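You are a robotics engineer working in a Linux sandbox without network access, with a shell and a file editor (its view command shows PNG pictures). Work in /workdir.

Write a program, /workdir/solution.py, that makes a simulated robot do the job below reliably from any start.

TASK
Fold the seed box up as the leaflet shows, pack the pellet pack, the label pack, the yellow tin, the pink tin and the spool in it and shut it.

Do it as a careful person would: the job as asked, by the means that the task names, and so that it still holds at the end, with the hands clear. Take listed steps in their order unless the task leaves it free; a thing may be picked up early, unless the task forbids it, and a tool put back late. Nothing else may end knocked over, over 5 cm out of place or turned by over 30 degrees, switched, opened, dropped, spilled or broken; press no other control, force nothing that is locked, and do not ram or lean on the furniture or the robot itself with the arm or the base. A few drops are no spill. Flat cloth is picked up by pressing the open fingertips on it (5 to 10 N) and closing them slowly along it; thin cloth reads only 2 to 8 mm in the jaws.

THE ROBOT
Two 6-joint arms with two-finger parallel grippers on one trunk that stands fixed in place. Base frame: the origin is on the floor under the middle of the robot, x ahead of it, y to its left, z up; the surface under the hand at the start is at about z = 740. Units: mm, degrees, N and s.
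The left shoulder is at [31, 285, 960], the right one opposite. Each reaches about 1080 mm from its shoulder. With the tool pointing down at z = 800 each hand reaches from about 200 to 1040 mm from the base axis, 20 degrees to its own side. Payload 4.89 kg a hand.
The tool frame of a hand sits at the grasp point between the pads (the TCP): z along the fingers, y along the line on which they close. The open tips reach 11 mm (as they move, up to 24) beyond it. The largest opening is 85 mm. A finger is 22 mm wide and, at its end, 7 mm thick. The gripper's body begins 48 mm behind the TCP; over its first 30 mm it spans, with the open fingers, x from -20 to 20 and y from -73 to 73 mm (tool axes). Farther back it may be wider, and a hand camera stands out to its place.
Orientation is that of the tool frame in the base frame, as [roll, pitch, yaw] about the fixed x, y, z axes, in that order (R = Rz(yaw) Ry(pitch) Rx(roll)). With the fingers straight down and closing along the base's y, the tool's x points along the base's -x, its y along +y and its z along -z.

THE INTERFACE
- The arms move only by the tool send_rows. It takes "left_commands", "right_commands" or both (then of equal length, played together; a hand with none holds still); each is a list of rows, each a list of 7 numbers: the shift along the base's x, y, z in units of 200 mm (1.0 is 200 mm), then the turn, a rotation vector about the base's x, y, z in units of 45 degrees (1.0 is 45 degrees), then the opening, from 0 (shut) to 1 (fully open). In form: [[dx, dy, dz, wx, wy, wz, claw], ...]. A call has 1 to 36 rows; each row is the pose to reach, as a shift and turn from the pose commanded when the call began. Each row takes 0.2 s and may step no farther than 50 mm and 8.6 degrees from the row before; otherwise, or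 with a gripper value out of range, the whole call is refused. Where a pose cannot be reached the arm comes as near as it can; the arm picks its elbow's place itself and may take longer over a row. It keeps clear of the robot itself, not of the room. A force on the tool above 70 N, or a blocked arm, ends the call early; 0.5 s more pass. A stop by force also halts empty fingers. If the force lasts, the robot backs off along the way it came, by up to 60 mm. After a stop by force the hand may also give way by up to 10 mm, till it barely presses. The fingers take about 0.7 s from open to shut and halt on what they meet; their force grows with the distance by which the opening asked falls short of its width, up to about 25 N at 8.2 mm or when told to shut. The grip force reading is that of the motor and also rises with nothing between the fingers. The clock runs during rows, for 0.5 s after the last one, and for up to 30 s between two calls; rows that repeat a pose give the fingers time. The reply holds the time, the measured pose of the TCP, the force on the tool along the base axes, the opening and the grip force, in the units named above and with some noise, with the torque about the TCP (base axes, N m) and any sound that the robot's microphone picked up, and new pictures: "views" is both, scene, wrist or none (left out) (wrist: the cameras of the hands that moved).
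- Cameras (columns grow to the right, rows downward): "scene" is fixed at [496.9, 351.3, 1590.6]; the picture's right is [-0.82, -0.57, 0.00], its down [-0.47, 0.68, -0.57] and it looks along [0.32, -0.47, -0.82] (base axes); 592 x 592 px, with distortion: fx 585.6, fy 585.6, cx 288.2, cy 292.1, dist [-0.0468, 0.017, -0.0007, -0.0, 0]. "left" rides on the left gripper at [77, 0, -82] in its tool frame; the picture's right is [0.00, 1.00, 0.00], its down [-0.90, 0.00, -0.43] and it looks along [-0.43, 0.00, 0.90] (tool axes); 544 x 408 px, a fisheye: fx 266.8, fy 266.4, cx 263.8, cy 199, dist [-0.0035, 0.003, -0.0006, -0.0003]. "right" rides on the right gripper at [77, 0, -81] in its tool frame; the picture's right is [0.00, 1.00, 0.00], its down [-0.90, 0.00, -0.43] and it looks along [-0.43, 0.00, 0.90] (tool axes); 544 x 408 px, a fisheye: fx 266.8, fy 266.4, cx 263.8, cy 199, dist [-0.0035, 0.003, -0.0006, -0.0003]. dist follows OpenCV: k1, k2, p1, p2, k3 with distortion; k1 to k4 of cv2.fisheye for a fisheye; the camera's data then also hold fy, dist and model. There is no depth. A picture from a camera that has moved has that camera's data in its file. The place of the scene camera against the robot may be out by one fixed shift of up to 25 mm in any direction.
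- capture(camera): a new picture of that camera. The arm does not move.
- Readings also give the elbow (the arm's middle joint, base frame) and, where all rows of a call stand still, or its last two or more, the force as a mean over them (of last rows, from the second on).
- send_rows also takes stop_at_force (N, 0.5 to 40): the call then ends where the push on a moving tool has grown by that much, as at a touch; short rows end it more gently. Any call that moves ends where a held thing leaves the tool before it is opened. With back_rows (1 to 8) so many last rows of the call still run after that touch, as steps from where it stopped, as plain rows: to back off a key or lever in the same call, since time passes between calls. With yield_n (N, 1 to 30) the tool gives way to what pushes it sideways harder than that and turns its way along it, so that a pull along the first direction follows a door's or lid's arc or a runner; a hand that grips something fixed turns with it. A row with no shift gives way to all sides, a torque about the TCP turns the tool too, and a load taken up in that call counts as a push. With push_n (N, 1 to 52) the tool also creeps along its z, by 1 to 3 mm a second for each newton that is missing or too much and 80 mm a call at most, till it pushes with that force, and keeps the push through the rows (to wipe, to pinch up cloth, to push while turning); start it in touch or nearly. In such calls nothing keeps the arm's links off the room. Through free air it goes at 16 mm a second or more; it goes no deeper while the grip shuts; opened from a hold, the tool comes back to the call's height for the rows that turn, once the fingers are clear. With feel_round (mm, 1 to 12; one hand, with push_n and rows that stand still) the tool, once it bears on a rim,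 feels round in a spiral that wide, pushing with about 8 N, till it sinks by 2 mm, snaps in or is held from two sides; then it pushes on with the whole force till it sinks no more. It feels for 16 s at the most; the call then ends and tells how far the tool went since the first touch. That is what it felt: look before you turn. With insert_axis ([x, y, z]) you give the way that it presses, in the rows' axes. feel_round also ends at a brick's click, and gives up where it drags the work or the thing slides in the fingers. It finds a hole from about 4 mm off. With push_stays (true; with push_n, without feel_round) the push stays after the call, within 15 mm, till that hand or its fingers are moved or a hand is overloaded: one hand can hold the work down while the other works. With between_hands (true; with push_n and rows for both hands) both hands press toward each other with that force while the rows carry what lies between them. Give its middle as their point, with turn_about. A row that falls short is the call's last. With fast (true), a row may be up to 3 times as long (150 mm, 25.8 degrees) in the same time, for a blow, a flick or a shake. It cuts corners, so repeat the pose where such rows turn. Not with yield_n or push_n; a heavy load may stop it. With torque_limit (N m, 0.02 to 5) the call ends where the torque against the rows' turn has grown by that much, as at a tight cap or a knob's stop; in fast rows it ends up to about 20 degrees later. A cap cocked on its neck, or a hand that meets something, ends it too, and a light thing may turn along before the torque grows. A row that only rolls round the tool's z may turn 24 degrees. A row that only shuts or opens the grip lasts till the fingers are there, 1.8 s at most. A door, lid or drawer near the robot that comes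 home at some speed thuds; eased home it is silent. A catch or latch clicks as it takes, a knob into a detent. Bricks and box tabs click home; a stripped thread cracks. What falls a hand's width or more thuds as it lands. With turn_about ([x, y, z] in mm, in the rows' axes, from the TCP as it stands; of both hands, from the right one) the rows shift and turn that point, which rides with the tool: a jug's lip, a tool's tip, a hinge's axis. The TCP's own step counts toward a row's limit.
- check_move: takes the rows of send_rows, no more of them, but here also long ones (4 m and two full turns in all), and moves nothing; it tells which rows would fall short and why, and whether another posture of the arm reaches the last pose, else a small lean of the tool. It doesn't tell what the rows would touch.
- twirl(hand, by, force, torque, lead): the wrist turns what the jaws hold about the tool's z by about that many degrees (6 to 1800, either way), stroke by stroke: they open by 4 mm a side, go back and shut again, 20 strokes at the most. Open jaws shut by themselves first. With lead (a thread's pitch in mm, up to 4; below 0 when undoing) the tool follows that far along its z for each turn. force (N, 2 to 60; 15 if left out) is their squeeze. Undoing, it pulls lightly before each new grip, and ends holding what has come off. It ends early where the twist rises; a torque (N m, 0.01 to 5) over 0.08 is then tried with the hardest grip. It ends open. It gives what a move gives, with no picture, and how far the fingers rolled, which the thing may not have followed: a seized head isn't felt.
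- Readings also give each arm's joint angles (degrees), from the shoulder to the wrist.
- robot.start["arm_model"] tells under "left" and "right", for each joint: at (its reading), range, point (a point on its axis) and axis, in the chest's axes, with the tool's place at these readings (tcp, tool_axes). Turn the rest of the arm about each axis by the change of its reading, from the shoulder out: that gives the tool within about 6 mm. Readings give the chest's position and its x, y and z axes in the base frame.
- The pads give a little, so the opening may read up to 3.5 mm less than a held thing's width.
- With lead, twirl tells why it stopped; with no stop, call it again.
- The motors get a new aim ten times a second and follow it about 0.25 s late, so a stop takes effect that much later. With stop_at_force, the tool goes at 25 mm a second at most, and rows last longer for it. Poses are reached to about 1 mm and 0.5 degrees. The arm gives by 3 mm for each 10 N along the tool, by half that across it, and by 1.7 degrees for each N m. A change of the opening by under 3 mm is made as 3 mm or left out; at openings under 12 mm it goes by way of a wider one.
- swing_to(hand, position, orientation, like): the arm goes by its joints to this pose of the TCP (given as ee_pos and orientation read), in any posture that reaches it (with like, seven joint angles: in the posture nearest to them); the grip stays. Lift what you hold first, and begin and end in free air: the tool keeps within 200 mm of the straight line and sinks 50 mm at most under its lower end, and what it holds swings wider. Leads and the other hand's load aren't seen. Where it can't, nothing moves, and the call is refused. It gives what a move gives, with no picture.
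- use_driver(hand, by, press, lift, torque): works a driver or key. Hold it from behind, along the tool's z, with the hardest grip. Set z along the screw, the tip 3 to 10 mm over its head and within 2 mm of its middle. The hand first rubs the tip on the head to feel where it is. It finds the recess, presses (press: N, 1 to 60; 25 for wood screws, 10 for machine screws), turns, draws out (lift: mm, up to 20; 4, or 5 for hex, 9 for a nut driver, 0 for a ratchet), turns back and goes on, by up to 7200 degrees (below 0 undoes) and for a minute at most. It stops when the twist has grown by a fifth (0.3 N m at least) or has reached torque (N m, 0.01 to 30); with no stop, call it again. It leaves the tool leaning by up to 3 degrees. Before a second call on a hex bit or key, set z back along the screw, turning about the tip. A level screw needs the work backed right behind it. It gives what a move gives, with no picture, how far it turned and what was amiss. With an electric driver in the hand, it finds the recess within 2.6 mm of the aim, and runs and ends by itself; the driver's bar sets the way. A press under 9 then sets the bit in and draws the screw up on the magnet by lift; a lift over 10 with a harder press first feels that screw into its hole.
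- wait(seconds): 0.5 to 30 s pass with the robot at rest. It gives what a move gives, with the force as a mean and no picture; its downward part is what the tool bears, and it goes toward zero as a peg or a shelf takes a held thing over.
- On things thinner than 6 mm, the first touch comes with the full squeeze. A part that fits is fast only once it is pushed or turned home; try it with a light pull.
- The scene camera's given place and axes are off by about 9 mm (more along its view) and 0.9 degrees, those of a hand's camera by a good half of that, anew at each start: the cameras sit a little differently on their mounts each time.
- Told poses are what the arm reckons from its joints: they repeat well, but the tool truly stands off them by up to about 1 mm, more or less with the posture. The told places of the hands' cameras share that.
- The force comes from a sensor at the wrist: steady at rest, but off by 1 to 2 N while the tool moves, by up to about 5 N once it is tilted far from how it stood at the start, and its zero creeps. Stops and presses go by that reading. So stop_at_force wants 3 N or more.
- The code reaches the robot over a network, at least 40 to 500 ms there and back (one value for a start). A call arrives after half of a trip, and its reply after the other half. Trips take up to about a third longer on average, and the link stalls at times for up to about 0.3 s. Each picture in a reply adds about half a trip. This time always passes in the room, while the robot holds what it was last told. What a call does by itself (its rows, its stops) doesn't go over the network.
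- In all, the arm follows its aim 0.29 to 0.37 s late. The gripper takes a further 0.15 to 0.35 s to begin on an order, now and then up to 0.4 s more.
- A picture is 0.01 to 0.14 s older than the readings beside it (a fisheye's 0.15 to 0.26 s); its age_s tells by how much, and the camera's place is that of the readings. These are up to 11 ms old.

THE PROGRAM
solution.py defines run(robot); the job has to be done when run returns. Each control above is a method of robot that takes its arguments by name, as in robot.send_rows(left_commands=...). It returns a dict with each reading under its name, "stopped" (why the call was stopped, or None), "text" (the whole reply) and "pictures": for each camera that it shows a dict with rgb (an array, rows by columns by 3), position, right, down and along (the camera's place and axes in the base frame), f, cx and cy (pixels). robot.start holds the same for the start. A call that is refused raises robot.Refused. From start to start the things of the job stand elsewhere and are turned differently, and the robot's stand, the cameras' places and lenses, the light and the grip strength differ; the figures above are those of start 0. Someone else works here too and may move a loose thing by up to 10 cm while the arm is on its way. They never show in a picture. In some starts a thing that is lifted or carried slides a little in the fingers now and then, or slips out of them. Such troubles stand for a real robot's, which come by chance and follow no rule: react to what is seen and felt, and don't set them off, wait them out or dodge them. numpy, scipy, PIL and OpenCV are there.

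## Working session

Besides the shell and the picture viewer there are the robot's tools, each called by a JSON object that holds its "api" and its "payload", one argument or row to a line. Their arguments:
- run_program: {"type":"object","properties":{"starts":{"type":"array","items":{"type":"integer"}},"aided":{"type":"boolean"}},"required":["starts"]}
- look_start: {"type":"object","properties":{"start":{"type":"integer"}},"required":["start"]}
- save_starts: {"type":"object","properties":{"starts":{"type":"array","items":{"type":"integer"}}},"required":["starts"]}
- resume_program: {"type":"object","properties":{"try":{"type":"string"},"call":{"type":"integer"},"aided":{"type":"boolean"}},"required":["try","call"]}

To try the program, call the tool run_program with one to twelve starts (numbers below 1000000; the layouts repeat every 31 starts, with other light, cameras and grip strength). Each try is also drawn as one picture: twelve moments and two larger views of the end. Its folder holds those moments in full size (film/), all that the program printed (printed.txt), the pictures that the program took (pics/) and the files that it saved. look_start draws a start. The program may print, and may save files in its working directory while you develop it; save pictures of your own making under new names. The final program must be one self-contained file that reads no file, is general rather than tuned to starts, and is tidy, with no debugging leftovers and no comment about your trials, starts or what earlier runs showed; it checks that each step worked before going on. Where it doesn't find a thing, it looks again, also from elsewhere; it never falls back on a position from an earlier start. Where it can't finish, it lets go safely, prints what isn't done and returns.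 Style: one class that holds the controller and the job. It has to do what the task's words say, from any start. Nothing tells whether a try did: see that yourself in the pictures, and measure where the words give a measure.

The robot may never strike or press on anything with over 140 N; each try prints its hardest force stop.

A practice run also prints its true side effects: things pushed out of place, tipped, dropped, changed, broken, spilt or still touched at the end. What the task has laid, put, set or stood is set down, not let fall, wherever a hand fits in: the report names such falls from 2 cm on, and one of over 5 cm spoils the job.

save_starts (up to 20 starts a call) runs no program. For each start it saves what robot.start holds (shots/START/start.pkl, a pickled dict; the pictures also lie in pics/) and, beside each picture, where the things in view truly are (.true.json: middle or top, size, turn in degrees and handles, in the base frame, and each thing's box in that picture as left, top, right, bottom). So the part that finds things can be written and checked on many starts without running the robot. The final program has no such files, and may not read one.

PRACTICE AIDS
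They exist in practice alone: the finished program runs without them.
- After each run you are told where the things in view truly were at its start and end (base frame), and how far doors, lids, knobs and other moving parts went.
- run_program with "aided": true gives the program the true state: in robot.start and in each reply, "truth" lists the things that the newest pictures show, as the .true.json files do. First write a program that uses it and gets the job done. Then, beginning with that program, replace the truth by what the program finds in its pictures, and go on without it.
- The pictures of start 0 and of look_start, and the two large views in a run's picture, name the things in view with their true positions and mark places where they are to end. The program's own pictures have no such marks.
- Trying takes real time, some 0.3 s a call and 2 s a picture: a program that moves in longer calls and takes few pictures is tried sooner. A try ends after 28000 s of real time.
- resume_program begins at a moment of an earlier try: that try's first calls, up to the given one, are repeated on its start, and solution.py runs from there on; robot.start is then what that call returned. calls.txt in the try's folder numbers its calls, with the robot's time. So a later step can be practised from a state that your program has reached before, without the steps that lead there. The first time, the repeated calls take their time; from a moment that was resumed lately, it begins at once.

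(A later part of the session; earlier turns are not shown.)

```bash
cd /workdir/w; sed -n 1,345p job.py
```

```text
class Job(See):
    def note(self,*a): pass

    # Looking

    def look_from(self, h, tip, z=-Z, x=X):
        q = self.square_pose(h, tip, z, x)
        self.go(h, shifted(self.aim[h], Z * max(0, self.headroom - self.tip(h)[2])), q, rest=2)
        return self.look(h)

    def survey(self):
        """Find the blank, the table's edge and the five things, and true up both hand cameras on the blank."""
        for middle in ((700, -230), (760, -130), (760, -330)):
            self.set_box((*middle, 180))
            self.move(rest=2, left=[self.pose([-40, -430, 300])], right=[self.pose([-20, 20, 290])])
            sights = [self.look(h) for h in HANDS]
            sights += [self.look_from('right', [-70, y, 220], x=[.2, j, 0]) for y, j in ((60, 1), (-10, -1))]
            self.park('right')
            sights += [self.look_from('left', [-70, y, 220], [-.25, 0, -1], [.3, -1, 0]) for y in (-230, -430)]
            if self.find_box(sights) and self.calibrate(sights):
                self.find_edge(sights)
                for name in THINGS:
                    self.find_thing(name, sights)
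                return
        raise Failed('the flat box is not to be seen')

    def locate_box(self, reach=14):
        self.park('left')
        for tip in ([-20, 60, self.headroom + 120], [-60, 0, self.headroom + 170]):
            sight = self.look_from('right', tip)
            if self.fit_box(sight, reach) or self.fit_box(sight, 40) or self.find_box([sight]) and self.fit_box(sight, 30):
                return sight
        raise Failed('the box is not as it should be')

    # Bringing the blank to the table's edge

    def room_at(self, name, place):
        """The gap between a thing and the box at this place."""
        return gap(placed(box_solids(self.folds), place), thing_solids(self.things[name], self.places[name])[0]).min()

    def next_stroke(self, goal):
        now = self.box_place()
        spin = wrap(goal[2] - now[2])
        if abs(spin) > 50:
            pivot = np.array([self.edge + 95, goal[1] - 120, 0])
            yaw = now[2] + np.clip(spin, -45, 45) * (np.linalg.norm((self.world(MIDDLE) - pivot)[:2]) < 40)
            goal = np.r_[(pivot - turn(Z * yaw) @ MIDDLE)[:2], yaw]
        return np.r_[goal[:2] - now[:2], wrap(goal[2] - now[2])]

    def drag_point(self, h, way):
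        """The point of the blank that stays on the table and in reach all the way and lies farthest to the hand's side."""
        def usable(point):
            track = np.vstack([placed([point], self.box_place() + way * t) for t in np.linspace(0, 1, 5)])
            reach = np.linalg.norm((track - ARM_FOOT[h])[:, :2], axis=1).max() - WRIST * sin(DRAG_TILT[h])
            return track[:, 0].min() > self.edge + 15 and reach < REACH
        side = lambda point: placed([point], self.box_place() + way / 2)[0][1] * ARM_FOOT[h][1]
        return max(filter(usable, DRAG_POINTS), key=side, default=None)

    def drag(self, way, force=12):
        """Slide and turn the flat blank under one fingertip of each hand."""
        for way in (way, way * .6, way * .3):
            points = {h: self.drag_point(h, way) for h in HANDS}
            if all(p is not None for p in points.values()):
                break
        else:
            raise Failed('the blank is out of reach')
        start, ends = self.box_place(), {}
        at = lambda point, t: placed([point], start + way * t)[0]
        for h, tilt in DRAG_TILT.items():
            away = unit((at(points[h], .5) - ARM_FOOT[h]) * [1, 1, 0])
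            ends[h] = points[h] + Z * (CARD + 11 * sin(tilt)), frame(-Z * cos(tilt) + away * sin(tilt), -away)

        def poses(*stations):
            return {h: [Pose(at(p, t) + Z * up - R[:, 2] * overreach(0), R, 0) for t, up in stations] for h, (p, R) in ends.items()}
        self.go('right', *poses((0, 110))['right'])
        self.move(rest=2, **poses((0, 110), (0, 25), (0, 5)))
        for h in HANDS:
            self.tare(h)
        self.move(step=4, rest=2, **poses((0, -force / 2)))
        n = int(max(np.linalg.norm(way[:2]), abs(way[2]) * 4) / 10) + 2
        self.move(rest=1, **poses(*((t, -force / 2) for t in np.arange(1, n + 1) / n)))
        self.note('drag')
        self.move(**poses((1, 4), (1, 120)))
        self.set_box(start + way / OVERSHOOT)

    def free_spot(self, name):
        """The nearest bare place left of the box that is in reach and out of the other things' way, if there is one."""
        spots, foot = GRID.reshape(-1, 3)[:, :2], ARM_FOOT['left'][:2]
        distance = lambda point: np.linalg.norm(spots - point, axis=1)
        free = (blur(self.bare, ring(0, 60)).ravel() > .97) & (spots[:, 1] > 70) & (distance(foot) < REACH)
        for other in self.places.keys() - {name}:
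            place = self.places[other][:2]
            for way in np.linspace(0, max(0, np.linalg.norm(foot - place) - REACH + 60), 4):
                free &= distance(place + way * unit(foot - place)) > 110
        return spots[free][distance(self.places[name][:2])[free].argmin()] if free.any() else None

    def set_aside(self, name):
        """Move a thing out of the way; False if there is no room for it."""
        h, spot = 'left', self.free_spot(name)
        if spot is None:
            return False
        self.fetch(name)
        start = self.places.pop(name)
        grip, way = self.aim[h], np.r_[spot - start[:2], 0]
        try:
            self.go(h, shifted(grip, 36 * Z), shifted(grip, way + 36 * Z), shifted(grip, way + 20 * Z), rest=1)
            self.go(h, shifted(grip, way - 4 * Z), step=4, stop_at_force=4)
            self.let_go()
            self.places[name] = start + way
        except Slipped:
            self.search(name)
        return True

    def place_blank(self):
        goal = np.array([self.edge + JUT, FOLD_AT, 180])
        for _ in range(16):
            way = self.next_stroke(goal)
            sweep = lambda n: min(self.room_at(n, self.box_place() + way * t) for t in np.linspace(.1, 1.1, 11))
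            blocking = [n for n in self.places if self.room_at(n, goal) < 25 or sweep(n) < 3]
            if blocking:
                self.park('right')
                if not self.set_aside(blocking[0]):
                    raise Failed(f'there is no room to set the {blocking[0]} aside')
            elif abs(way[0]) < 3 and abs(way[1]) < 15 and abs(wrap(self.box_place()[2] - 180)) < 1.5:
                return
            else:
                self.drag(way * OVERSHOOT)
            self.locate_box(25)
        raise Failed('the blank does not follow the fingers')

    # Folding

    def hold_pose(self, h, x, y, lean, tilt=30, g=0):
        R = frame(-Z * cos(tilt) - unit(lean) * sin(tilt), Y if h == 'left' else -Y)
        return self.pose([x, y, CARD + abs(R[2, :2]) @ [11, 7]], R[:, 2], R[:, 0], g)

    def bear_down(self, h, force, side=(0, 0)):
        """From 5 mm over the card, press it onto the table."""
        self.tare(h)
        self.nudge(h, [0, 0, -5 - .35 * force], step=4, rest=2)
        self.press(h, [*side, force])
        self.note('hold', h)

    def hold(self, h, x, y, side=(0, 0)):
        """Pin the tray's floor: with the shut left hand, or with both fingers of the right one, so that it cannot turn."""
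        q = self.hold_pose(h, x, y, [.4, -.9, 0]) if h == 'left' else self.hold_pose(h, x, y, Y, g=50)
        self.go(h, *self.route(h, q), shifted(q, 20 * Z), shifted(q, 5 * Z), rest=2)
        self.bear_down(h, 25 if h == 'left' else 28, side)

    def behind(self, panel, angle, radius):
        """The right fingertip against the outer face of a panel that stands at this angle."""
        out, along = panel.out, X + Y - abs(panel.out)
        tilt = np.interp(angle, [55, 95], [30, 0]) if out[0] > 0 else 15 * out[1]
        corner = (out * (panel.hinge + radius * cos(angle) + 1.5 * sin(angle)) + along * panel.fold_at
                  + Z * (1.5 + radius * sin(angle) - 1.5 * cos(angle)))
        tip = corner + 11 * (out * cos(tilt) - Z * sin(tilt))
        return self.pose(tip, -Z * cos(tilt) - out * sin(tilt) - .25 * Y * along[1], abs(out))

    def overfold(self, panel, first, top):
        at = lambda a: self.behind(panel, a, panel.length - 12)
        for a in (first, 65, 65):
            self.go('right', *map(at, np.linspace(a, top, int((top - a) / 8) + 1)), rest=4, step=15)
            self.note('over', 'right')
            self.go('right', *map(at, np.linspace(top, 65, 8)))
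        self.go('right', shifted(self.aim['right'], 15 * self.axes @ panel.out))

    def hook_panel(self, panel):
        under = self.behind(panel, -35, panel.length)
        outside_it = shifted(under, 25 * self.axes @ panel.out)
        self.go('right', *self.route('right', outside_it), outside_it, under, rest=1)
        return -25

    def lift_panel(self, panel):
        """Raise a panel off the table by the friction of a fingertip that pushes on its edge and leans along with it."""
        h, out, along = 'right', panel.out, X + Y - abs(panel.out)

        def at(angle, radius, up=0):
            lean = np.interp(angle, [0, 16, 24, 50], [4, 20, 20, 0])
            corner = out * (panel.hinge + radius * cos(angle)) + along * panel.lift_at + Z * (radius * sin(angle) + up)
            return self.pose(corner + 11 * (out * cos(lean) + Z * sin(lean)), out * sin(lean) - Z * cos(lean), abs(out))
        beside = lambda up: at(0, panel.length + 8, up)
        self.press('left', 36 * Z - 9 * out)
        self.go(h, *self.route(h, beside(5)))
        for force in (21, 22, 24, 24):
            self.go(h, beside(20), beside(5), rest=2)
            self.tare(h)
            self.go(h, beside(-3), at(0, panel.length - 4, -3), step=3, rest=2)
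            self.press(h, force * out + 4 * Z, 2); self.note('edge', h)
            radius = panel.length + self.axes.T @ (self.aim[h].p - at(0, panel.length).p) @ out
            floor = (self.measured(h).p - at(0, panel.length).p)[2]
            self.go(h, *(at(a, radius, floor) for a in (*range(0, 26, 2), 30, 38, 46, 54, 62)), rest=2)
            self.note('arc')
            lifted = np.linalg.norm(self.force(h)) > 3
            self.go(h, at(0, panel.length - 16, panel.length - 4), beside(panel.length - 6), step=20)
            if lifted:
                break
        first = self.behind(panel, 8, panel.length + 8)
        self.go(h, shifted(first, 25 * Z), first, step=20)
        return 18

    def fold_panel(self, panel):
        """Fold a side, a wing or the flap so far that it springs back to its upright rest."""
        halves = [panel.out[0] >= 0, panel.out[0] <= 0]
        angle, top = 0, panel.overfold
        for _ in range(3):
            if angle < 20:
                first = self.hook_panel(panel) if panel.out[0] > 0 else self.lift_panel(panel)
            else:
                first = min(angle - 10, 55)
                q = self.behind(panel, first - 10, panel.length + 8)
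                self.go('right', *self.route('right', q), q)
            self.overfold(panel, first, top)
            q = self.pose([-20, {'side': 150, 'wing': 340, 'flap': 280}[panel.name], 170], x=[1, -.3, 0] if panel is FLAP else [.3, 1, 0])
            self.go('right', *self.route('right', q), q, rest=2)
            angle = self.fold_angle(self.look('right'), panel.name, halves)
            self.note('angle', panel.name, angle)
            if angle > panel.least:
                return
            if angle > 60:
                top = min(top + 1.3 * (panel.least - 3 - angle), 178)
        raise Failed(f'a {panel.name} of the box does not stay up')

    def fold_sides(self):
        self.park('right')
        self.hold('left', 10, -25, side=(-2, 0))
        for half, panel in enumerate((NEAR_SIDE, FAR_SIDE)):
            self.folds['front ear'][half] = self.folds['back ear'][half] = -18
            self.fold_panel(panel)

    def ear_pose(self, h, k, j, a):
        along, out = np.array([-k * sin(a), j * cos(a), 0]), np.array([k * cos(a), j * sin(a), 0])
        x = Y if h == 'right' and j < 0 else X
        half = 11 * abs(out @ x) + 7 * np.sqrt(1 - (out @ x) ** 2)
        return self.pose([k * 103, j * 83.2, 13] + 44 * along + (half + 1.5) * out, [-.2 * max(out[0], -.5 if j < 0 else -1), -.1 if h == 'right' else .1, -1], x)

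    def fold_ear(self, h, k, j):
        at, top = lambda a: self.ear_pose(h, k, j, a), EARS[k, j]
        angles = self.folds['back ear' if j > 0 else 'front ear']
        first = min(angles[int(k < 0)] - 22, -35)
        self.go(h, *self.route(h, at(first)), shifted(at(first), 60 * Z))
        self.go(h, *map(at, np.linspace(first, top, int((top - first) / 8))), rest=4, step=15)
        self.go(h, *map(at, np.linspace(top, 55, 8)), shifted(at(55), 110 * Z))
        angles[int(k < 0)] = 90

    def erect_side(self, h, k):
        at = lambda x: self.pose([k * x, -60, 36], [0, -.1 if h == 'right' else .1, -1], Y if h == 'right' else X)
        half = 7 if h == 'right' else 11
        self.go(h, *self.route(h, at(135), 90), at(135))
        self.go(h, at(99 + half), step=8, rest=2)
        self.go(h, at(135), shifted(at(135), 90 * Z))

    def ears_out(self):
        """The ears that stick out of the tray, each by the signs of its corner's x and y."""
        self.park('right')
        sight, out = self.locate_box(), []
        for (k, j) in EARS:
            name = 'back ear' if j > 0 else 'front ear'
            self.match_folds(sight, [{name: np.where([k > 0, k < 0], a, self.folds[name])} for a in (90., -20., 0., 20.)])
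            out += [(k, j)] * int(self.folds[name][int(k < 0)] < 45)
        return out

    def fold_ears(self):
        out = list(EARS)
        for _ in range(2):
            if out != [LEFT_HAND_EAR]:
                self.rise('left', 25)
                self.hold('left', 40, -62)
                for corner in out:
                    if corner != LEFT_HAND_EAR:
                        self.fold_ear('right', *corner)
                self.erect_side('right', -1)
            if LEFT_HAND_EAR in out:
                self.brace_tray()
                self.fold_ear('left', *LEFT_HAND_EAR)
                self.erect_side('left', 1)
            out = self.ears_out()
            if not out:
                return
        raise Failed('an ear does not stay folded in')

    def brace_tray(self):
        self.park('right')
        self.locate_box()
        self.hold('right', -10, 30)

    def front_pose(self, x, y, z, tilt, g=0, lean=0):
        """(y, z): tip of the inner pad"""
        R = turn([lean, 0, 0]) @ frame([-sin(tilt), 0, -cos(tilt)], X)
        return self.pose(np.array([x, y, z]) - (Y * cos(lean) + Z * sin(lean)) * g / 2, R[:, 2], R[:, 0], g)

    def hook_front(self, hinge=-86.6, radius=38, top=85):
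        h = 'left'

        def at(a):
            z = 1.5 + radius * sin(a) - 8 * cos(a)
            return self.front_pose(np.interp(z, [-12, 10], [93, 82]), hinge - radius * cos(a) - 9 * sin(a),
                                   z - 5 * cos(a), np.interp(a, [25, 90], [55, 25]))
        first = -np.degrees(7 / radius)
        out = 35 * self.axes @ X
        self.go(h, shifted(at(first), out + 140 * Z), shifted(at(first), out), rest=1)
        self.go(h, at(first), step=8, rest=1)
        self.go(h, *map(at, np.linspace(first, top, 20)), rest=5)
        self.go(h, *map(at, np.linspace(top, 25, 8)), shifted(at(25), out), shifted(at(25), out + 110 * Z))
        self.folds['front'][:] = 48

    def crease_front(self):
        """Roll the front wall over with the shut fingers, which brace each other, so that its creases stay bent."""
        h = 'left'
        at = lambda w: self.front_pose(40, *w, 10)
        over = [(-145, 76), (-115, 88), (-95, 91), (-81, 89), (-68, 83), (-56, 72), (-48, 60), (-44, 48)]
        down = [(-42, 37), (-44, 27), (-48, 18), (-53, 12)]
        self.go(h, *self.route(h, at((-195, 55))), at((-195, 55)), step=30)
        self.tare(h)
        self.go(h, *map(at, over), step=8, rest=1); self.note('over', h)
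        for _ in range(3):
            self.go(h, *map(at, down), step=5, rest=5); self.note('down', h)
            self.go(h, *map(at, [*down[-2::-1], over[-1]]), step=8); self.note('up', h)
        self.go(h, *map(at, [(-50, 70), (-70, 95), (-90, 115)]), step=10)
        for name, angle in (('front', 52), ('rim', 55), ('liner', 32)):
            self.folds[name][:] = angle

    def roll_front(self):
        """Stand the wall up with the outer pad, turn its liner down with the inner one and squeeze them together."""
        h = 'left'
        at = lambda y, z, lean=0, g=58: self.front_pose(52, y, z, 10, g, lean)
        self.go(h, at(-110, 115, 45), at(-105, 80, 45), rest=2)
        self.go(h, at(-50, 79, 45), at(-37, 63, 25), step=7, swing=5)
        arc = [(-40, 53, 25, 54), (-41.5, 42, 20, 51), (-44.5, 31, 14, 47), (-50, 21, 7, 41), (-58, 13, 0, 34), (-63, 9, 0, 30), (-66, 9, 0, 25)]
        self.go(h, *(at(*way) for way in arc), step=4, rest=2); self.note('rolled', h)
        for y, z, g in ((-70, 10, 18), (-74, 11, 12), (-83, 12, 0), (-83, 14, 0), (-84, 16, 0), (-86, 18, 0)):
            self.go(h, at(y, z, 0, g), step=4, rest=3); self.note('pinch', h)
            flat = self.measured(h).g < 3 * CARD + 2
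            if flat:
                break
        self.go(h, self.aim[h]._replace(g=30 if flat else 60), rest=4)
        self.rise(h, 100)
        return flat

    def click_front(self):
        """Press on the rim until both tabs have clicked into their slots."""
        h = 'left'
        for x, force in ((30, 34), (-45, 40), (55, 40)):
            q = self.pose([x, -82.5, 58], [-.2, .1, -1])
```

```bash
cd /workdir/w; sed -n 346,700p job.py; cat dbg.py
```

```text
            self.go(h, shifted(q, 25 * Z), shifted(q, 4 * Z), rest=3)
            self.tare(h)
            self.nudge(h, -19 * Z, step=3, rest=2)
            self.press(h, force * Z, mask=Z); self.note('rim', h)
            self.rise(h, 80)
            if self.clicks >= 2:
                return True
        return False

    def fold_front(self):
        self.park('right')
        self.hold('right', -10, -30)
        self.hook_front()
        self.clicks = 0
        for _ in range(3):
            self.brace_tray()
            self.crease_front()
            if self.roll_front() and self.click_front():
                for name, angle in (('side', 89), ('front', 89.5), ('rim', 85), ('liner', 95)):
                    self.folds[name][:] = angle
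                return
        raise Failed('the tabs of the front wall do not click home')

    def slide_tray(self, goal):
        """Take the tray by its front wall and slide it to this place."""
        h = 'left'
        self.park('right')
        self.locate_box()
        for _ in range(3):
            self.park('right')
            q = self.pose([40, -83.3, 22], [-.2, 0, -1], X, 35)
            self.go(h, *self.route(h, q, 90), q)
            self.go(h, q._replace(g=0), rest=4)
            self.set_box(goal)
            self.go(h, self.pose([40, -83.3, 20], [-.2, 0, -1]), step=10, swing=3, rest=2)
            self.go(h, self.aim[h]._replace(g=24), rest=3)
            self.locate_box()
            if (abs(wrap(self.box_place() - goal)) < (4, 15, 1.5)).all():
                return
        raise Failed('the tray does not follow the hand')

    def erect_back(self, x, radius, first):
        """Stand the back wall upright by the lid's corner; let go, it leans back far enough to leave the tray open."""
        h, at = 'right', lambda a: self.behind_lid(x, a, radius)
        self.hold('left', 0, -25)
        start = shifted(at(first), 40 * self.axes @ Y)
        self.go(h, *self.route(h, start), shifted(start, 40 * Z), rest=1)
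        self.go(h, start, at(first), step=10, rest=1)
        self.go(h, *map(at, np.linspace(first + 3, 105, 26)), rest=8); self.note('wall up', h)
        self.go(h, *map(at, np.linspace(100, 25, 12)), shifted(at(25), 70 * self.axes @ Y), shifted(at(25), 90 * self.axes @ Y + 140 * Z))
        self.rise('left')
        self.headroom = 220
        self.folds['back'][:], self.folds['lid'][:] = LID_SLOPE, 1
        if self.fold_angle(self.locate_box(), 'back', [True, True]) < LID_SLOPE / 2:
            raise Failed('the back wall has not come up')

    def fold_back(self):
        self.slide_tray([self.edge + JUT, PACK_AT, 180])
        self.erect_back(102, 135, -3)

    def fold_lid_edges(self):
        """Press the lid down on the table, which rocks the tray back, fold its wings and flap, and stand it up again."""
        q = self.hold_pose('left', -10, 200, [.6, -.8, 0], 35)
        arc = [shifted(q, self.axes @ [0, 113 * (cos(a) - 1), 113 * sin(a) + 5]) for a in np.linspace(LID_SLOPE + 15, 0, 12)]
        self.go('right', self.pose([0, 400, 250]))
        self.go('left', *self.route('left', arc[0]), *arc, rest=2)
        self.bear_down('left', 25, (-2, 0))
        self.headroom = 130
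        self.folds['base'][:], self.folds['back'][:], self.folds['lid'][:] = 16, 0, 0
        for panel in (NEAR_WING, FAR_WING, FLAP):
            self.fold_panel(panel)
        self.go('right', self.pose([0, 400, 250]))
        self.go('left', *arc[::-1], shifted(arc[0], -60 * q.R[:, 2]))
        self.folds['base'][:], self.folds['back'][:] = 0, 16
        self.headroom = 190
        self.locate_box()
        self.erect_back(88, 145, 9)

    def behind_lid(self, x, angle, radius=145, up=1):
        """The right fingertip against the outer face of the lid, at the summed angle of back wall and lid."""
        wall = min(angle, 90) if up > 0 else np.interp(angle, [0, 45, 140], [0, 45, 90])
        along, out = np.array([0, cos(angle), sin(angle)]), np.array([0, sin(angle), -cos(angle)])
        hinge = np.array([x, 86.6 + 51 * cos(wall), 1.5 + 51 * sin(wall)])
        tilt = np.interp(angle, [50, 150], [50, 25])
        z, top = np.array([0, -sin(tilt), -cos(tilt)]), np.array([0, -cos(tilt), sin(tilt)])
        gap = 1.5 + 20 * max(0, np.tan(np.radians(90 - tilt - angle)) if angle < 60 else 0)
        if up > 0:
            return self.pose(hinge + radius * along + (gap + 2 + 7 * abs(out @ top)) * out, z - .25 * X, X)
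        return self.pose(hinge + radius * along + (gap + 11 * abs(out @ top)) * out, z, -top)

    # Packing

    def room_for(self, name, points):
        return min([gap(thing_solids(self.things[n], p), points).min() for n, p in self.places.items() if n != name] + [15])

    def grasp(self, name, way=(0, 0, 0)):
        """The side from which the left hand leans over the thing, the room for its fingers and the reach it lacks."""
        thing, spot = self.things[name], np.r_[self.places[name][:2], TABLE] + way
        home = azimuth(ARM_FOOT['left'] - spot)
        if thing.length == thing.width:
            bearings = home + np.array([0, 20, -20, 40, -40, 60, -60, 85, -85])
        else:
            bearings = [home + wrap(2 * (self.places[name][2] - home)) / 2]
        fingers = np.array([(x, j * (thing.width / 2 + 15), 0) for x in (-12, 0, 20) for j in (-1, 1)])
        knuckles = np.array([(x, j * (thing.width / 2 + 35), 0) for x in (-5, 35) for j in (-1, 1)])
        walls = [solid for solid in self.box_now() if solid[:, 2].max() > TABLE + 20]

        def room_at(bearing):
            R = turn(Z * bearing)
            return min(self.room_for(name, spot + fingers @ R.T), gap(walls, spot + knuckles @ R.T).min())
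        bearing = max(bearings, key=lambda b: min(room_at(b), 5))
        lean = turn(Z * bearing) @ X
        return lean, room_at(bearing), np.linalg.norm((spot + lean * WRIST * sin(TILT) - ARM_FOOT['left'])[:2]) - REACH

    def lane(self, name):
        """The best way along which a thing can be drawn to where it can be gripped, and the room on that way."""
        spot = np.r_[self.places[name][:2], TABLE]
        corners = thing_solids(self.things[name], self.places[name])[0]
        home = unit((ARM_FOOT['left'] - spot) * [1, 1, 0])

        def room_on(way):
            _, room, lack = self.grasp(name, way)
            passing = self.room_for(name, np.vstack([corners + way * t for t in np.linspace(.2, 1, 8)]))
            return min(room, passing, -lack, spot[0] + way[0] - self.edge - 25, 15)
        ways = [turn(Z * a) @ home * length for length in range(30, 240, 20) for a in (0, -20, 20, -40, 40, -60)]
        return max(((way, room_on(way)) for way in ways), key=lambda lane: lane[1])

    def easy(self, name):
        _, room, lack = self.grasp(name)
        return room >= 5 if lack < 0 else self.lane(name)[1] >= 15

    def easy_among(self, name, others):
        places, self.places = self.places, {n: self.places[n] for n in (name, *others)}
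        easy, self.places = self.easy(name), places
        return easy

    def make_way(self, name):
        """Set aside what hems a thing in. Tell which thing to pack next: this one, unless there is no room for that."""
        for _ in range(3):
            others = sorted(self.places, key=lambda n: np.linalg.norm((self.places[n] - self.places[name])[:2]))[1:]
            if self.easy(name) or not self.easy_among(name, []):
                break
            other = max(filter(self.easy, others), key=lambda n: self.easy_among(name, set(others) - {n}), default=name)
            if other == name or not self.set_aside(other):
                return other
        return name

    def draw_near(self, name):
        h, spot = 'left', np.r_[self.places[name][:2], TABLE + self.things[name].height]
        away = unit((spot - ARM_FOOT[h]) * [1, 1, 0])
        R = frame(-Z * cos(45) + away * sin(45), np.cross(Z, away))
        q = Pose(spot + 3 * away + 5 * Z - R[:, 2] * overreach(0), R, 0)
        self.go(h, shifted(q, 60 * Z - 40 * away), shifted(q, 20 * Z), shifted(q, 5 * Z), rest=2)
        self.go(h, shifted(q, -3 * Z), step=4, rest=1); self.note('on top', h)
        way = self.lane(name)[0]
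        self.go(h, shifted(self.aim[h], way), step=12, rest=1)
        self.go(h, shifted(self.aim[h], 70 * Z))
        self.places[name][:2] += way[:2]

    def search(self, name):
        """Look for a thing from high above and from several sides."""
        for x, y, j in ((720, 150, 0), (780, 250, -1), (780, 50, -1), (680, -50, 0), (700, 420, -1)):
            R = frame([.2, 0, -1], [-.3 - (j == 0), -j, 0])
            self.rise('left')
            self.go('left', Pose(np.array([x, y, TABLE + 280]), R, 85), rest=2)
            if self.find_thing(name, [self.look('left')]):
                return True
        return False

    def fetch(self, name):
        h = 'left'
        for _ in range(8):
            if name not in self.places and not self.search(name):
                raise Failed(f'the {name} is not to be seen')
            lean, _, lack = self.grasp(name)
            spot = np.r_[self.places[name][:2], TABLE]
            R = frame(-Z * cos(TILT) - lean * sin(TILT), lean)
            at = lambda tip, g: Pose(tip - R[:, 2] * overreach(g), R, g)
            above = spot + 75 * Z + 10 * lean + unit((ARM_FOOT[h] - spot) * [1, 1, 0]) * max(0, lack)
            self.go(h, at(above, 85), rest=2)
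            if not self.find_thing(name, [self.look(h)]):
                del self.places[name]
                continue
            if np.linalg.norm(self.places[name][:2] - spot[:2]) > 15:
                continue
            lean, room, lack = self.grasp(name)
            if lack > 0 or room < -2:
                self.draw_near(name)
                continue
            thing, R = self.things[name], frame(-Z * cos(TILT) - lean * sin(TILT), lean)
            tip = np.r_[self.places[name][:2], TABLE + GRIP_HEIGHT] - 3 * lean
            self.go(h, at(tip + 30 * Z, thing.width + 16), rest=1)
            if not self.go(h, at(tip, thing.width + 16), step=5, stop_at_force=6):
                self.go(h, self.aim[h]._replace(g=thing.width - 6), rest=4)
                self.note('gripped', h)
                if abs(self.measured(h).g - thing.width + 1) < 3.5:
                    self.held = name
                    return
            self.go(h, self.aim[h]._replace(g=thing.width + 20), rest=3)
            self.rise(h, 80)
        raise Failed(f'the {name} cannot be picked up')

    def let_go(self):
        name, self.held = self.held, None
        self.go('left', self.aim['left']._replace(g=self.things[name].width + 7), rest=3)
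        self.rise('left', 100)

    def stow(self, name, slots):
        """Set the held thing down at the first of these places where it reaches the tray's floor; tell which."""
        h, g = 'left', self.aim['left'].g
        at = lambda x, y, up: self.pose([x - 3, y, GRIP_HEIGHT + up], [-sin(TILT), 0, -cos(TILT)], X, g)
        lifted = shifted(self.aim[h], 36 * Z)
        clear = shifted(lifted, self.axes @ Y * min(0, -165 - self.tip(h)[1]))
        lane = min(slots[0][0], 0)
        self.go(h, lifted, clear, at(lane, -165, 36), at(lane, -150, 68))
        for slot in slots:
            self.go(h, at(self.tip(h)[0] + 3, self.tip(h)[1], 68), at(*slot, 68), at(*slot, 52), rest=1)
            self.go(h, at(*slot, -3), step=5, stop_at_force=4)
            self.note('set down', h)
            if self.tip(h)[2] < GRIP_HEIGHT + CARD + 12:
                break
        self.let_go()
        self.go(h, shifted(self.aim[h], self.axes @ Y * (-170 - slot[1])))
        return np.array(slot)

    def free_slots(self, name, stowed):
        """Places for a thing in the tray, those farthest from the other things first."""
        thing = self.things[name]
        if all(np.linalg.norm(place - THINGS[n].slot) < 8 for n, place in stowed.items()):
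            return [thing.slot, np.add(thing.slot, (-4, 0)), thing.slot]
        slots = [np.array([x * (84 - thing.length / 2), y * (47 - thing.width / 2)]) for x in np.linspace(-1, 1, 7) for y in (-1, 0, 1)]
        room = lambda slot: min(np.max(abs(slot - place) - np.add(self.things[n][1:3], thing[1:3]) / 2 - (0, 11)) for n, place in stowed.items())
        return sorted(slots, key=room, reverse=True)[:4]

    def pack(self):
        stowed, waiting = {}, list(THINGS)
        for _ in range(6):
            self.park('right')
            self.headroom = 110
            try:
                while waiting:
                    for name in waiting:
                        if name not in self.places and not self.search(name):
                            raise Failed(f'the {name} is not to be seen')
                    name = self.make_way(waiting[0])
                    self.fetch(name)
                    del self.places[name]
                    stowed[name] = self.stow(name, self.free_slots(name, stowed))
                    waiting.remove(name)
            except Slipped:
                self.note('slipped', 'left')
            self.headroom = 220
            seen = self.tray_contents(self.locate_box())
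            for name in [n for n in THINGS if n not in self.places and not (n in stowed and n in seen)]:
                self.park('right')
                if self.search(name):
                    stowed.pop(name, None)
                elif name in seen:
                    stowed[name] = seen[name]
            waiting = [n for n in THINGS if n not in stowed]
            if not waiting:
                return
        raise Failed('things keep slipping out of the fingers')

    # Shutting

    def swing_lid(self, first, last):
        """Push the lid from one angle to another; False if it jams."""
        self.go('right', *(self.behind_lid(10, a, 110, -1) for a in np.linspace(first, last, int(abs(last - first) / 4) + 2)), rest=2)
        self.note(f'lid {last}')
        return np.linalg.norm(self.force('right')) < 9

    def tuck_lid(self):
        """Swing the lid down against a left fingertip that stops the tray, then bends the flap in past the rim."""
        stop = lambda y, z: self.pose([10, y - 9.5, z - 5.5], [0, .5, -.866], -Y)
        finger = lambda y, z: self.pose([10, y, z], [0, .18, -1], -Y)
        behind = self.behind_lid(10, 35, 110, -1)
        start = shifted(behind, 80 * self.axes @ Y)
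        self.go('right', shifted(start, 60 * self.axes @ Y + 170 * Z), shifted(start, 40 * self.axes @ Y + 40 * Z), start, behind)
        self.go('left', stop(-130, 130), stop(-105, 40), rest=1)
        self.go('left', stop(-86, 40), step=4, rest=2)
        self.set_box(self.box_place() + np.r_[2 * self.axes[:2, 1], 0])
        self.swing_lid(35, 125)
        self.tare('right')
        if not self.swing_lid(125, 155):
            return False
        self.go('left', stop(-120, 45), finger(-130, 84))
        self.go('left', finger(-116, 84), finger(-100, 76), finger(-84, 60), step=4, rest=2); self.note('flap bent')
        self.go('left', finger(-84, 48), step=4, rest=2)
        tucked = self.swing_lid(155, 163) and self.swing_lid(163, 168)
        self.go('left', finger(-86, 62), finger(-130, 80))
        return tucked

    def hold_lid(self):
        """Keep the lid pressed down while its creases settle, and let it go slowly."""
        self.go('right', *(self.behind_lid(10, a, 110, -1) for a in (173, 178, 181)), step=4, rest=2); self.note('lid down', 'right')
        self.robot.wait(seconds=30)
        self.nudge('right', 25 * Z, step=2, rest=2)

    def push_from_edge(self):
        """Push the box wholly onto the table."""
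        at = lambda x: self.pose([x, 0, 28], [-.25, 0, -1])
        way = self.edge + 115 - self.origin[0]
        if way > 10:
            self.park('right')
            self.go('left', *self.route('left', at(135), 100), at(135))
            self.go('left', at(114 - way), step=6, rest=2)
            self.go('left', at(130 - way), shifted(at(130 - way), 100 * Z))
            self.set_box(self.box_place() + [way, 0, 0])

    def shut(self):
        for _ in range(2):
            tucked = self.tuck_lid()
            self.nudge('left', [0, -100, 50])
            if tucked:
                self.hold_lid()
                self.push_from_edge()
            else:
                self.swing_lid(155, 70)
            self.park('left')
            self.folds['flap'][:] = 86
            if (self.lid_angle(self.look_from('right', [-20, 60, 340])) > 160 and
                    self.lid_angle(self.look_from('right', [70, 20, 150], [-.3, 0, -1])) > 174):
                return self.park('right')
        raise Failed('the lid does not stay shut')

    def stand_clear(self):
        """Put down what is held, and take both hands up."""
        for h in HANDS:
            try:
                if h == 'left' and self.held:
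                    self.held = None
                    self.nudge(h, -(self.tip(h)[2] - 4) * Z, step=5, stop_at_force=4)
                if self.measured(h).g > self.aim[h].g + 3:
                    self.go(h, self.aim[h]._replace(g=min(self.measured(h).g + 12, 85)), rest=3)
                self.rise(h, 200)
            except (Failed, self.robot.Refused) as trouble:
                print(f'The {h} hand cannot be taken up: {trouble}')

    STEPS = ('survey', 'place_blank', 'fold_sides', 'fold_ears', 'fold_front', 'fold_back', 'fold_lid_edges', 'pack', 'shut')

np.set_printoptions(precision=1, suppress=True, linewidth=200)
import pickle,os,glob
class Dbg(Job):
    peek=None
    def __init__(s, robot):
        super().__init__(robot); s.n=0; s.truth={}; s.seen={}; s.see(s.reply); s.stage=None; s.tag=None
        s.dry=getattr(robot,'dry',None) is True
        if s.dry:
            if robot.state: s.__dict__.update({k:v for k,v in robot.state.items() if k not in('aim','dry')})
            return
        val=lambda f: np.array(list(map(float,os.path.basename(f)[:-4].split('_'))))
        if s.reply['time_s']>1:
            near=[f for f in glob.glob('/workdir/w/st/*.pkl') if (abs(val(f)-val(s.key()))<[.9,25,25]).all()]
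            if not near: raise SystemExit('no state for '+s.key())
            d=pickle.load(open(max(near,key=os.path.getmtime),'rb')); s.aim={h:Pose(*q) for h,q in d.pop('aim').items()}
            s.__dict__.update(d); s.things={n:Thing(*t) for n,t in s.things.items()}; s.see(s.reply); print('state loaded')
        else:
            s.tag='%03d'%(round(sum(s.reply['left_ee_pos'])*10+sum(s.reply['right_ee_pos'])*10)%1000); print('log',s.tag)
    def key(s): return '/workdir/w/st/%.1f_%.0f_%.0f.pkl'%(s.reply['time_s'],sum(s.reply['left_ee_pos'])*10,sum(s.reply['right_ee_pos'])*10)
    def state(s):
        d={k:v for k,v in s.__dict__.items() if k not in('robot','reply','aim','dry','peek')}; d['aim']={h:tuple(q) for h,q in s.aim.items()}; d['things']={n:tuple(t) for n,t in s.things.items()}; return d
    def save(s):
        if not s.dry: pickle.dump(s.state(),open(s.key(),'wb'))
    def move(s,**kw):
        if s.peek and not s.dry: kw['views']=s.peek
        try: return super().move(**kw)
        finally: s.save()
    def see(s,r):
        s.seen={x['name'].replace('seed box ',''):x for x in r.get('truth') or []}; s.truth.update(s.seen)
    def sent(s,rows):
        s.n+=1; s.see(s.reply)
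        known=('stopped in','time_s','left_','right_','chest','left joints allow','right joints allow')
        extra=[l for l in s.reply['text'].split('\n') if not l.startswith(known)]
        if s.peek: s.angles()
        if extra or s.reply['stopped']: s.log(f'#{s.n} >>',' / '.join(extra)[:200], str(s.reply['stopped'] or '')[:70])
    def log(s,*a):
        if s.dry: return
        with open(f'/workdir/w/log/{RUN}_{s.tag}.txt','a') as f: print(*a,file=f)
    def look(s,h):
        r=s.robot.capture(camera=h); s.n+=1; s.see(r); s.reply={**s.reply,'time_s':r.get('time_s',s.reply['time_s'])}
        pickle.dump(dict(h=h,picture=r['pictures'][h],seen=s.seen,state=s.state()),open(f'/workdir/w/log/{RUN}_{s.tag}_{s.n:03d}.pkl','wb'))
        s.angles(); return s.read(h,r['pictures'][h])
    def error(s):
        b=s.seen.get('seed box') or s.truth.get('seed box')
        if not b: return ''
        e=s.box_place()-[*b['centre'][:2],b['yaw']]; e[2]=wrap(e[2]); return e
    def note(s,tag,*a):
        if s.dry: return
        t=f'#{s.n} {tag} t={s.reply["time_s"]:.0f}'
        if tag=='calibrated': return s.log(t,'err',s.error(),'in %.2f'%np.mean(abs(a[0])<1),*s.mount.values())
        if tag=='fit':
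            b=s.seen.get('seed box'); e=a[2][:3]-[*b['centre'][:2],b['yaw']] if b else np.zeros(3); e[2]=wrap(e[2])
            return s.log(t,'good',a[0],'stray',a[1],'err',e if b else '?',' '.join(f'{n[:2]}{n[-2:] if " " in n else ""}{h if len(h)<2 else ""}={v:.0f}' for (n,h),v in zip(a[3],a[2][3:])))
        if tag=='thing':
            b=s.seen.get(a[0]); e=np.array(a[2])-[*b['centre'][:2],b['yaw']] if b and a[2] is not None else '?'
            if not isinstance(e,str): e[2]=wrap(2*e[2])/2*('pack' in a[0])
            return s.log(t,a[0],'%.2f'%a[1],a[2],'err',e,'SIDE'*(a[3] is not None and a[3]!=THINGS[a[0]]))
        if tag=='tray': return s.log(t,a[0],'%.2f'%a[1],a[2])
        if tag=='angle': return s.log(t,a[0],'%.1f'%a[1])
        for h in a or HANDS:
            m=s.measured(h)
            t+=f' | {h[0].upper()} {s.tip(h)} e{s.axes.T@(m.p-s.aim[h].p)} F{s.force(h)} g{m.g:.1f}'
        s.log(t)
    def press(s,*a,**k):
        if not s.dry: return super().press(*a,**k)
    def angles(s):
        ab=lambda n: ''.join(w[0] for w in n.split()).upper() if ' ' in n else n
        b=s.seen.get('seed box')
        s.log(f'   look {s.n}',' '.join(f'{ab(n)}={x["now"]:.0f}' for n,x in sorted(s.seen.items()) if 'now' in x and abs(x['now'])>=.5),('box',b['centre'],b['yaw'],b['tilt']) if b else '')
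    def tuck_lid(s):
        s.peek='wrist'
        try: return super().tuck_lid()
        finally: s.peek=None
    def steps(s,first=None,last=None):
        names=list(s.STEPS); names=names[names.index(first or names[0]):names.index(last or names[-1])+1]
        for n in names:
            s.save(); s.log(f'=== {n} after call {s.n} t={s.reply["time_s"]:.1f} edge={s.edge}')
            try:
                if getattr(s,n)() is False: raise Failed(n)
            except Failed as e:
                s.log('FAILED',n,e); print('FAILED',n,e); s.stand_clear(); return
        s.save(); s.log(f'=== end after call {s.n} t={s.reply["time_s"]:.1f}')
```

```bash
cd /workdir/w; for f in core see job; do cp $f.py ${f}_064.py; done; cat ed.py; cat dry.py; python -c "import black" ; python -c "import pyflakes"; python -c "import pycodestyle"; python --version; awk 'length>120{print FILENAME": "FNR": "length}' core.py see.py job.py | wc -l
```

```text
def rep(s,a,b):
    assert s.count(a)==1,(s.count(a),a)
    return s.replace(a,b)
def between(s,a,b,new):
    i=s.index(a); j=s.index(b,i) if b else len(s)
    return s[:i]+new+s[j:]
"""Kinematic dry run: python dry.py [state-time]  (runs ../solution.py against a fake robot)"""
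import sys,glob,pickle,os,numpy as np,traceback
sys.path.insert(0,'/workdir/dev')
from kin import arms
from scipy.spatial.transform import Rotation as Rot
def hand_spheres(g):
    S=[]
    for s in(-1,1):
        o=g/2; tipz=np.interp(g,[0,20,50,70,85],[24,24,21,16,11])
        for x in(-5,5):
            for z in(tipz-6,tipz-18,tipz-30): S.append((x,s*(o+4),z,6.5))
        k=np.interp(g,[0,85],[50,61])
        for t in(0,.33,.66,1): S.append((0,s*((o+13)*(1-t)+k*t),(tipz-46)*(1-t)+(-62)*t,15))
        S.append((0,s*25,-65,20))
    S+=[(0,0,-90,40),(0,0,-120,40),(0,0,-150,42),(0,0,-180,42),(0,0,-210,42),(0,0,-242,46),(0,0,-265,42)]
    for y in(-10,10): S+=[(82,y,-98,22),(55,y,-112,16),(-42,y,-100,18)]
    return np.array(S,float)
def spheres(h,q,g):
    p,R,pts,axs=arms[h].fk(q); H=hand_spheres(g)
    out=[np.c_[p+H[:,:3]@R.T,H[:,3]]]
    def cap(a,b,r,e0=0,e1=0):
        d=(b-a)/np.linalg.norm(b-a); a=a-d*e0; b=b+d*e1
        n=int(np.linalg.norm(b-a)/30)+2
        out.append(np.c_[np.linspace(a,b,n),np.full(n,r)])
    w=p-242*R[:,2]
    cap(pts[4],w,44,20,0); cap(pts[3],pts[4],44,20,0); cap(pts[2],pts[3],48)
    return np.vstack(out),len(H)
class Fake:
    class Refused(Exception): pass
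    def __init__(s,aim,truth,edge=591,verbose=True):
        s.p={h:np.array(aim[h][0]) for h in aim}; s.R={h:np.array(aim[h][1]) for h in aim}; s.g={h:aim[h][2] for h in aim}
        s.q={}
        for h in aim:
            a=arms[h]; p0,R0,*_=a.fk(a.at); q=a.at
            best=None
            for d in(0,120,-120):
                q0=a.at.copy(); q0[5]=np.clip(q0[5]+d,-170,170)
                q,e=a.ik(s.p[h],s.R[h],q0,200)
                if best is None or e<best[1]-.1: best=(q,e)
            s.q[h]=best[0]
        s.truth=truth; s.t=0; s.n=0; s.edge=edge; s.start=s.reply(); s.issues=[]; s.verbose=verbose; s.dry=True
    def reply(s):
        r={'time_s':s.t,'stopped':None,'text':'time_s','truth':s.truth,'pictures':{}}
        for h in s.p:
            r[h+'_ee_pos']=list(s.p[h]); r[h+'_orientation']=list(Rot.from_matrix(s.R[h]).as_euler('xyz',degrees=True))
            r[h+'_gripper_width']=s.g[h]; r[h+'_ft_force']=[0,0,0]; r[h+'_moment']=[0,0,0]; r[h+'_finger_force']=0
        return r
    def where(s):
        f=sys._getframe(); out=[]
        while f:
            c=f.f_code
            if c.co_filename=='sol' and c.co_name not in('move','go','nudge','steps'):
                a=[f.f_locals.get(v) for v in c.co_varnames[1:c.co_argcount]]
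                a=[getattr(v,'name',v) for v in a]
                out.append(f'{c.co_name}('+','.join(str(v)[:9] for v in a if isinstance(v,(int,str)))+f'):{f.f_lineno}')
            f=f.f_back
        return ' < '.join(out)
    def send_rows(s,left_commands=None,right_commands=None,**kw):
        s.n+=1; cmd={h:c for h,c in(('left',left_commands),('right',right_commands)) if c}
        p0,R0=dict(s.p),dict(s.R); gap=(999,); low=(999,); miss=(0,)
        for i in range(len(next(iter(cmd.values())))):
            for h,c in cmd.items():
                r=np.array(c[i]); p=p0[h]+200*r[:3]; R=Rot.from_rotvec(45*r[3:6],degrees=True).as_matrix()@R0[h]
                if np.linalg.norm(p-s.p[h])>50 or Rot.from_matrix(R@s.R[h].T).magnitude()>np.radians(8.6) or not 0<=r[6]<=1: print('REFUSED',s.where())
                s.p[h],s.R[h],s.g[h]=p,R,85*r[6]
                s.q[h],e=arms[h].ik(p,R,s.q[h],30); miss=max(miss,(round(float(e),1),h,i,tuple(s.q[h].round().tolist())))
                w=p-242*R[:,2]-[60,420 if h=='left' else -420,0]
                if np.hypot(*w[:2])>878: miss=max(miss,(round(np.hypot(*w[:2])),h,i,'far'))
            (A,n),(B,_)=[spheres(h,s.q[h],s.g[h]) for h in('left','right')]
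            D=np.linalg.norm(A[:,None,:3]-B[None,:,:3],axis=2)-A[:,3:]-B[:,3]
            a,b=np.unravel_index(D.argmin(),D.shape); gap=min(gap,(round(D.min()),i,int(a),int(b)))
            for h,S in(('L',A),('R',B)):
                body=np.ones(len(S),bool); body[[0,1,2,3,4,5,11,12,13,14,15,16]]=False
                dz=np.hypot(np.maximum(s.edge-S[:,0],0),np.maximum(S[:,2]-740,0))-S[:,3]
                dz[~body]=999; low=min(low,(round(dz.min()),h,i,int(dz.argmin())))
            s.t+=.2
        s.t+=.8
        msg=(f' GAP{gap}' if gap[0]<int(os.environ.get('G',-5)) else '')+(f' LOW{low}' if low[0]<5 else '')+(f' MISS{miss}' if miss[0]>1 else '')
        if msg:
            s.issues.append(msg+' '+s.where())
            if s.verbose: print('!!',s.issues[-1])
        return s.reply()
    def capture(s,camera): r=s.reply(); r['pictures']={camera:None}; return r
    def wait(s,seconds): s.t+=seconds; return s.reply()
def load():
    ns={'__name__':'sol'}; exec(compile(open('/workdir/solution.py').read(),'sol','exec'),ns); return ns
def layout(k):
    import json
    T={}
    for c in('scene','left','right'):
        for t in json.load(open(f'/workdir/shots/{k}/pics/000_{c}.true.json'))['things']: T[t['name']]=t
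    return T
def random_layout(k,ns):
    rng=np.random.default_rng(k); edge=640 if rng.random()<.15 else 590; u=rng.uniform
    while True:
        yaw=u(-30,30)+(0 if k%10==0 else 180); mid=np.array([edge+u(120,260),u(-380,-50)])
        pl=np.r_[mid-(ns['turn']([0,0,yaw])@ns['MIDDLE'])[:2],yaw]; S=ns['placed'](ns['box_solids']({}),pl)
        T={'seed box':dict(centre=pl[:2],yaw=yaw)}; sol=[]
        for n,th in ns['THINGS'].items():
            for _ in range(200):
                p=np.array([edge+u(45,450),mid[1]+u(205,590),u(-180,180)]); so=ns['thing_solids'](th,p)
                if p[1]<420 and np.hypot(p[0]-60,p[1]-420)<1020 and np.hypot(*p[:2])<1062 and ns['gap'](S,so[0]).min()>3 and all(min(ns['gap'](so,o[0]).min(),ns['gap'](o,so[0]).min())>23 for o in sol):
                    T[n]=dict(centre=p[:2],yaw=p[2]); sol.append(so); break
        if len(T)==6: return T,edge
def simulate(k,first=None,last=None):
    ns=load(); T,edge=(layout(k),640 if k in(6,22,24,30) else 590) if k<31 else random_layout(k,ns); st=pickle.load(open(f'/workdir/shots/{k%31}/start.pkl','rb'))
    r=Fake({h:(st[h+'_ee_pos'],Rot.from_euler('xyz',st[h+'_orientation'],degrees=True).as_matrix(),85) for h in('left','right')},[],edge,False); r.state=None
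    place=lambda n: np.array([*T[n]['centre'][:2],T[n]['yaw']],float)
    class Sim(ns['Dbg']):
        def look(s,h): return None
        def find_box(s,sights): s.set_box(place('seed box')); return True
        def calibrate(s,sights): return True
        def find_edge(s,sights): G=ns['GRID']; s.edge=edge; s.bare=np.float32((G[...,0]>edge)&(G[...,1]<400)&(G[...,0]<edge+400)); s.bare[ns['gap'](s.box_now()+[ns['thing_solids'](ns['THINGS'][n],place(n))[0] for n in ns['THINGS']],G.reshape(-1,3)).reshape(s.bare.shape)<8]=0
        def find_thing(s,n,sights): s.places.setdefault(n,place(n)); return True
        def match_folds(s,*a): return True
        def log(s,*a):
            if a[0]=='FAILED': r.notes.append(f'FAILED {a[1]} {a[2]}')
        def lid_angle(s,*a): return 180
        def fit_box(s,*a): return True
        def fold_angle(s,sight,n,halves): s.folds[n]=np.where(halves,90.,s.folds[n]); return 95
        def click_front(s): s.clicks=2; return super().click_front()
        def drag(s,way): r.notes.append(f'{np.round(way).astype(int)}'); super().drag(way)
        def set_aside(s,n): ok=super().set_aside(n); r.notes.append(f'ASIDE {n[:3]} {s.places[n][:2]}' if ok else 'NOROOM'); return ok
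        def draw_near(s,n): w,m=s.lane(n); r.notes.append(f'draw {n[:3]} {np.linalg.norm(w):.0f} r{m:.0f}'); super().draw_near(n)
        def stow(s,n,sl): r.notes.append(n[:3]); s.done_=getattr(s,'done_',{}); s.done_[n]=super().stow(n,sl); return s.done_[n]
        def tray_contents(s,sight): return s.done_
        def measured(s,h):
            q=super().measured(h)
            return q._replace(g=q.g+5) if getattr(s,'stage',0)=='fetch' else q
        def fetch(s,n): s.stage='fetch'; r.notes.append(f'r{s.grasp(n)[1]:.0f}'); super().fetch(n); s.stage=None
    r.notes=[]; Sim(r).steps(first,last)
    return f'{k}: {r.n} calls {r.t:.0f}s '+' '.join(r.notes)+''.join('\n    !!'+i[:150] for i in r.issues[:int(os.environ.get("N",12))])
if __name__=='__main__':
    if sys.argv[1]=='L':
        from multiprocessing import Pool
        ks=list(map(int,sys.argv[2:])) or range(31)
        for o in Pool().imap(simulate,ks): print(o,flush=True)
    else:
        ns=load(); t=float(sys.argv[1])
        f=max([f for f in glob.glob('/workdir/w/st/*.pkl') if abs(float(os.path.basename(f).split('_')[0])-t)<.35],key=os.path.getmtime)
        d=pickle.load(open(f,'rb')); r=Fake(d['aim'],[]); r.state=d
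        ns['run'](r); print('dry done',r.n,'calls',round(r.t),'s')
Python 3.13.15
26Traceback (most recent call last):
  File "<string>", line 1, in <module>
    import black
ModuleNotFoundError: No module named 'black'
Traceback (most recent call last):
  File "<string>", line 1, in <module>
    import pyflakes
ModuleNotFoundError: No module named 'pyflakes'
Traceback (most recent call last):
  File "<string>", line 1, in <module>
    import pycodestyle
ModuleNotFoundError: No module named 'pycodestyle'
```

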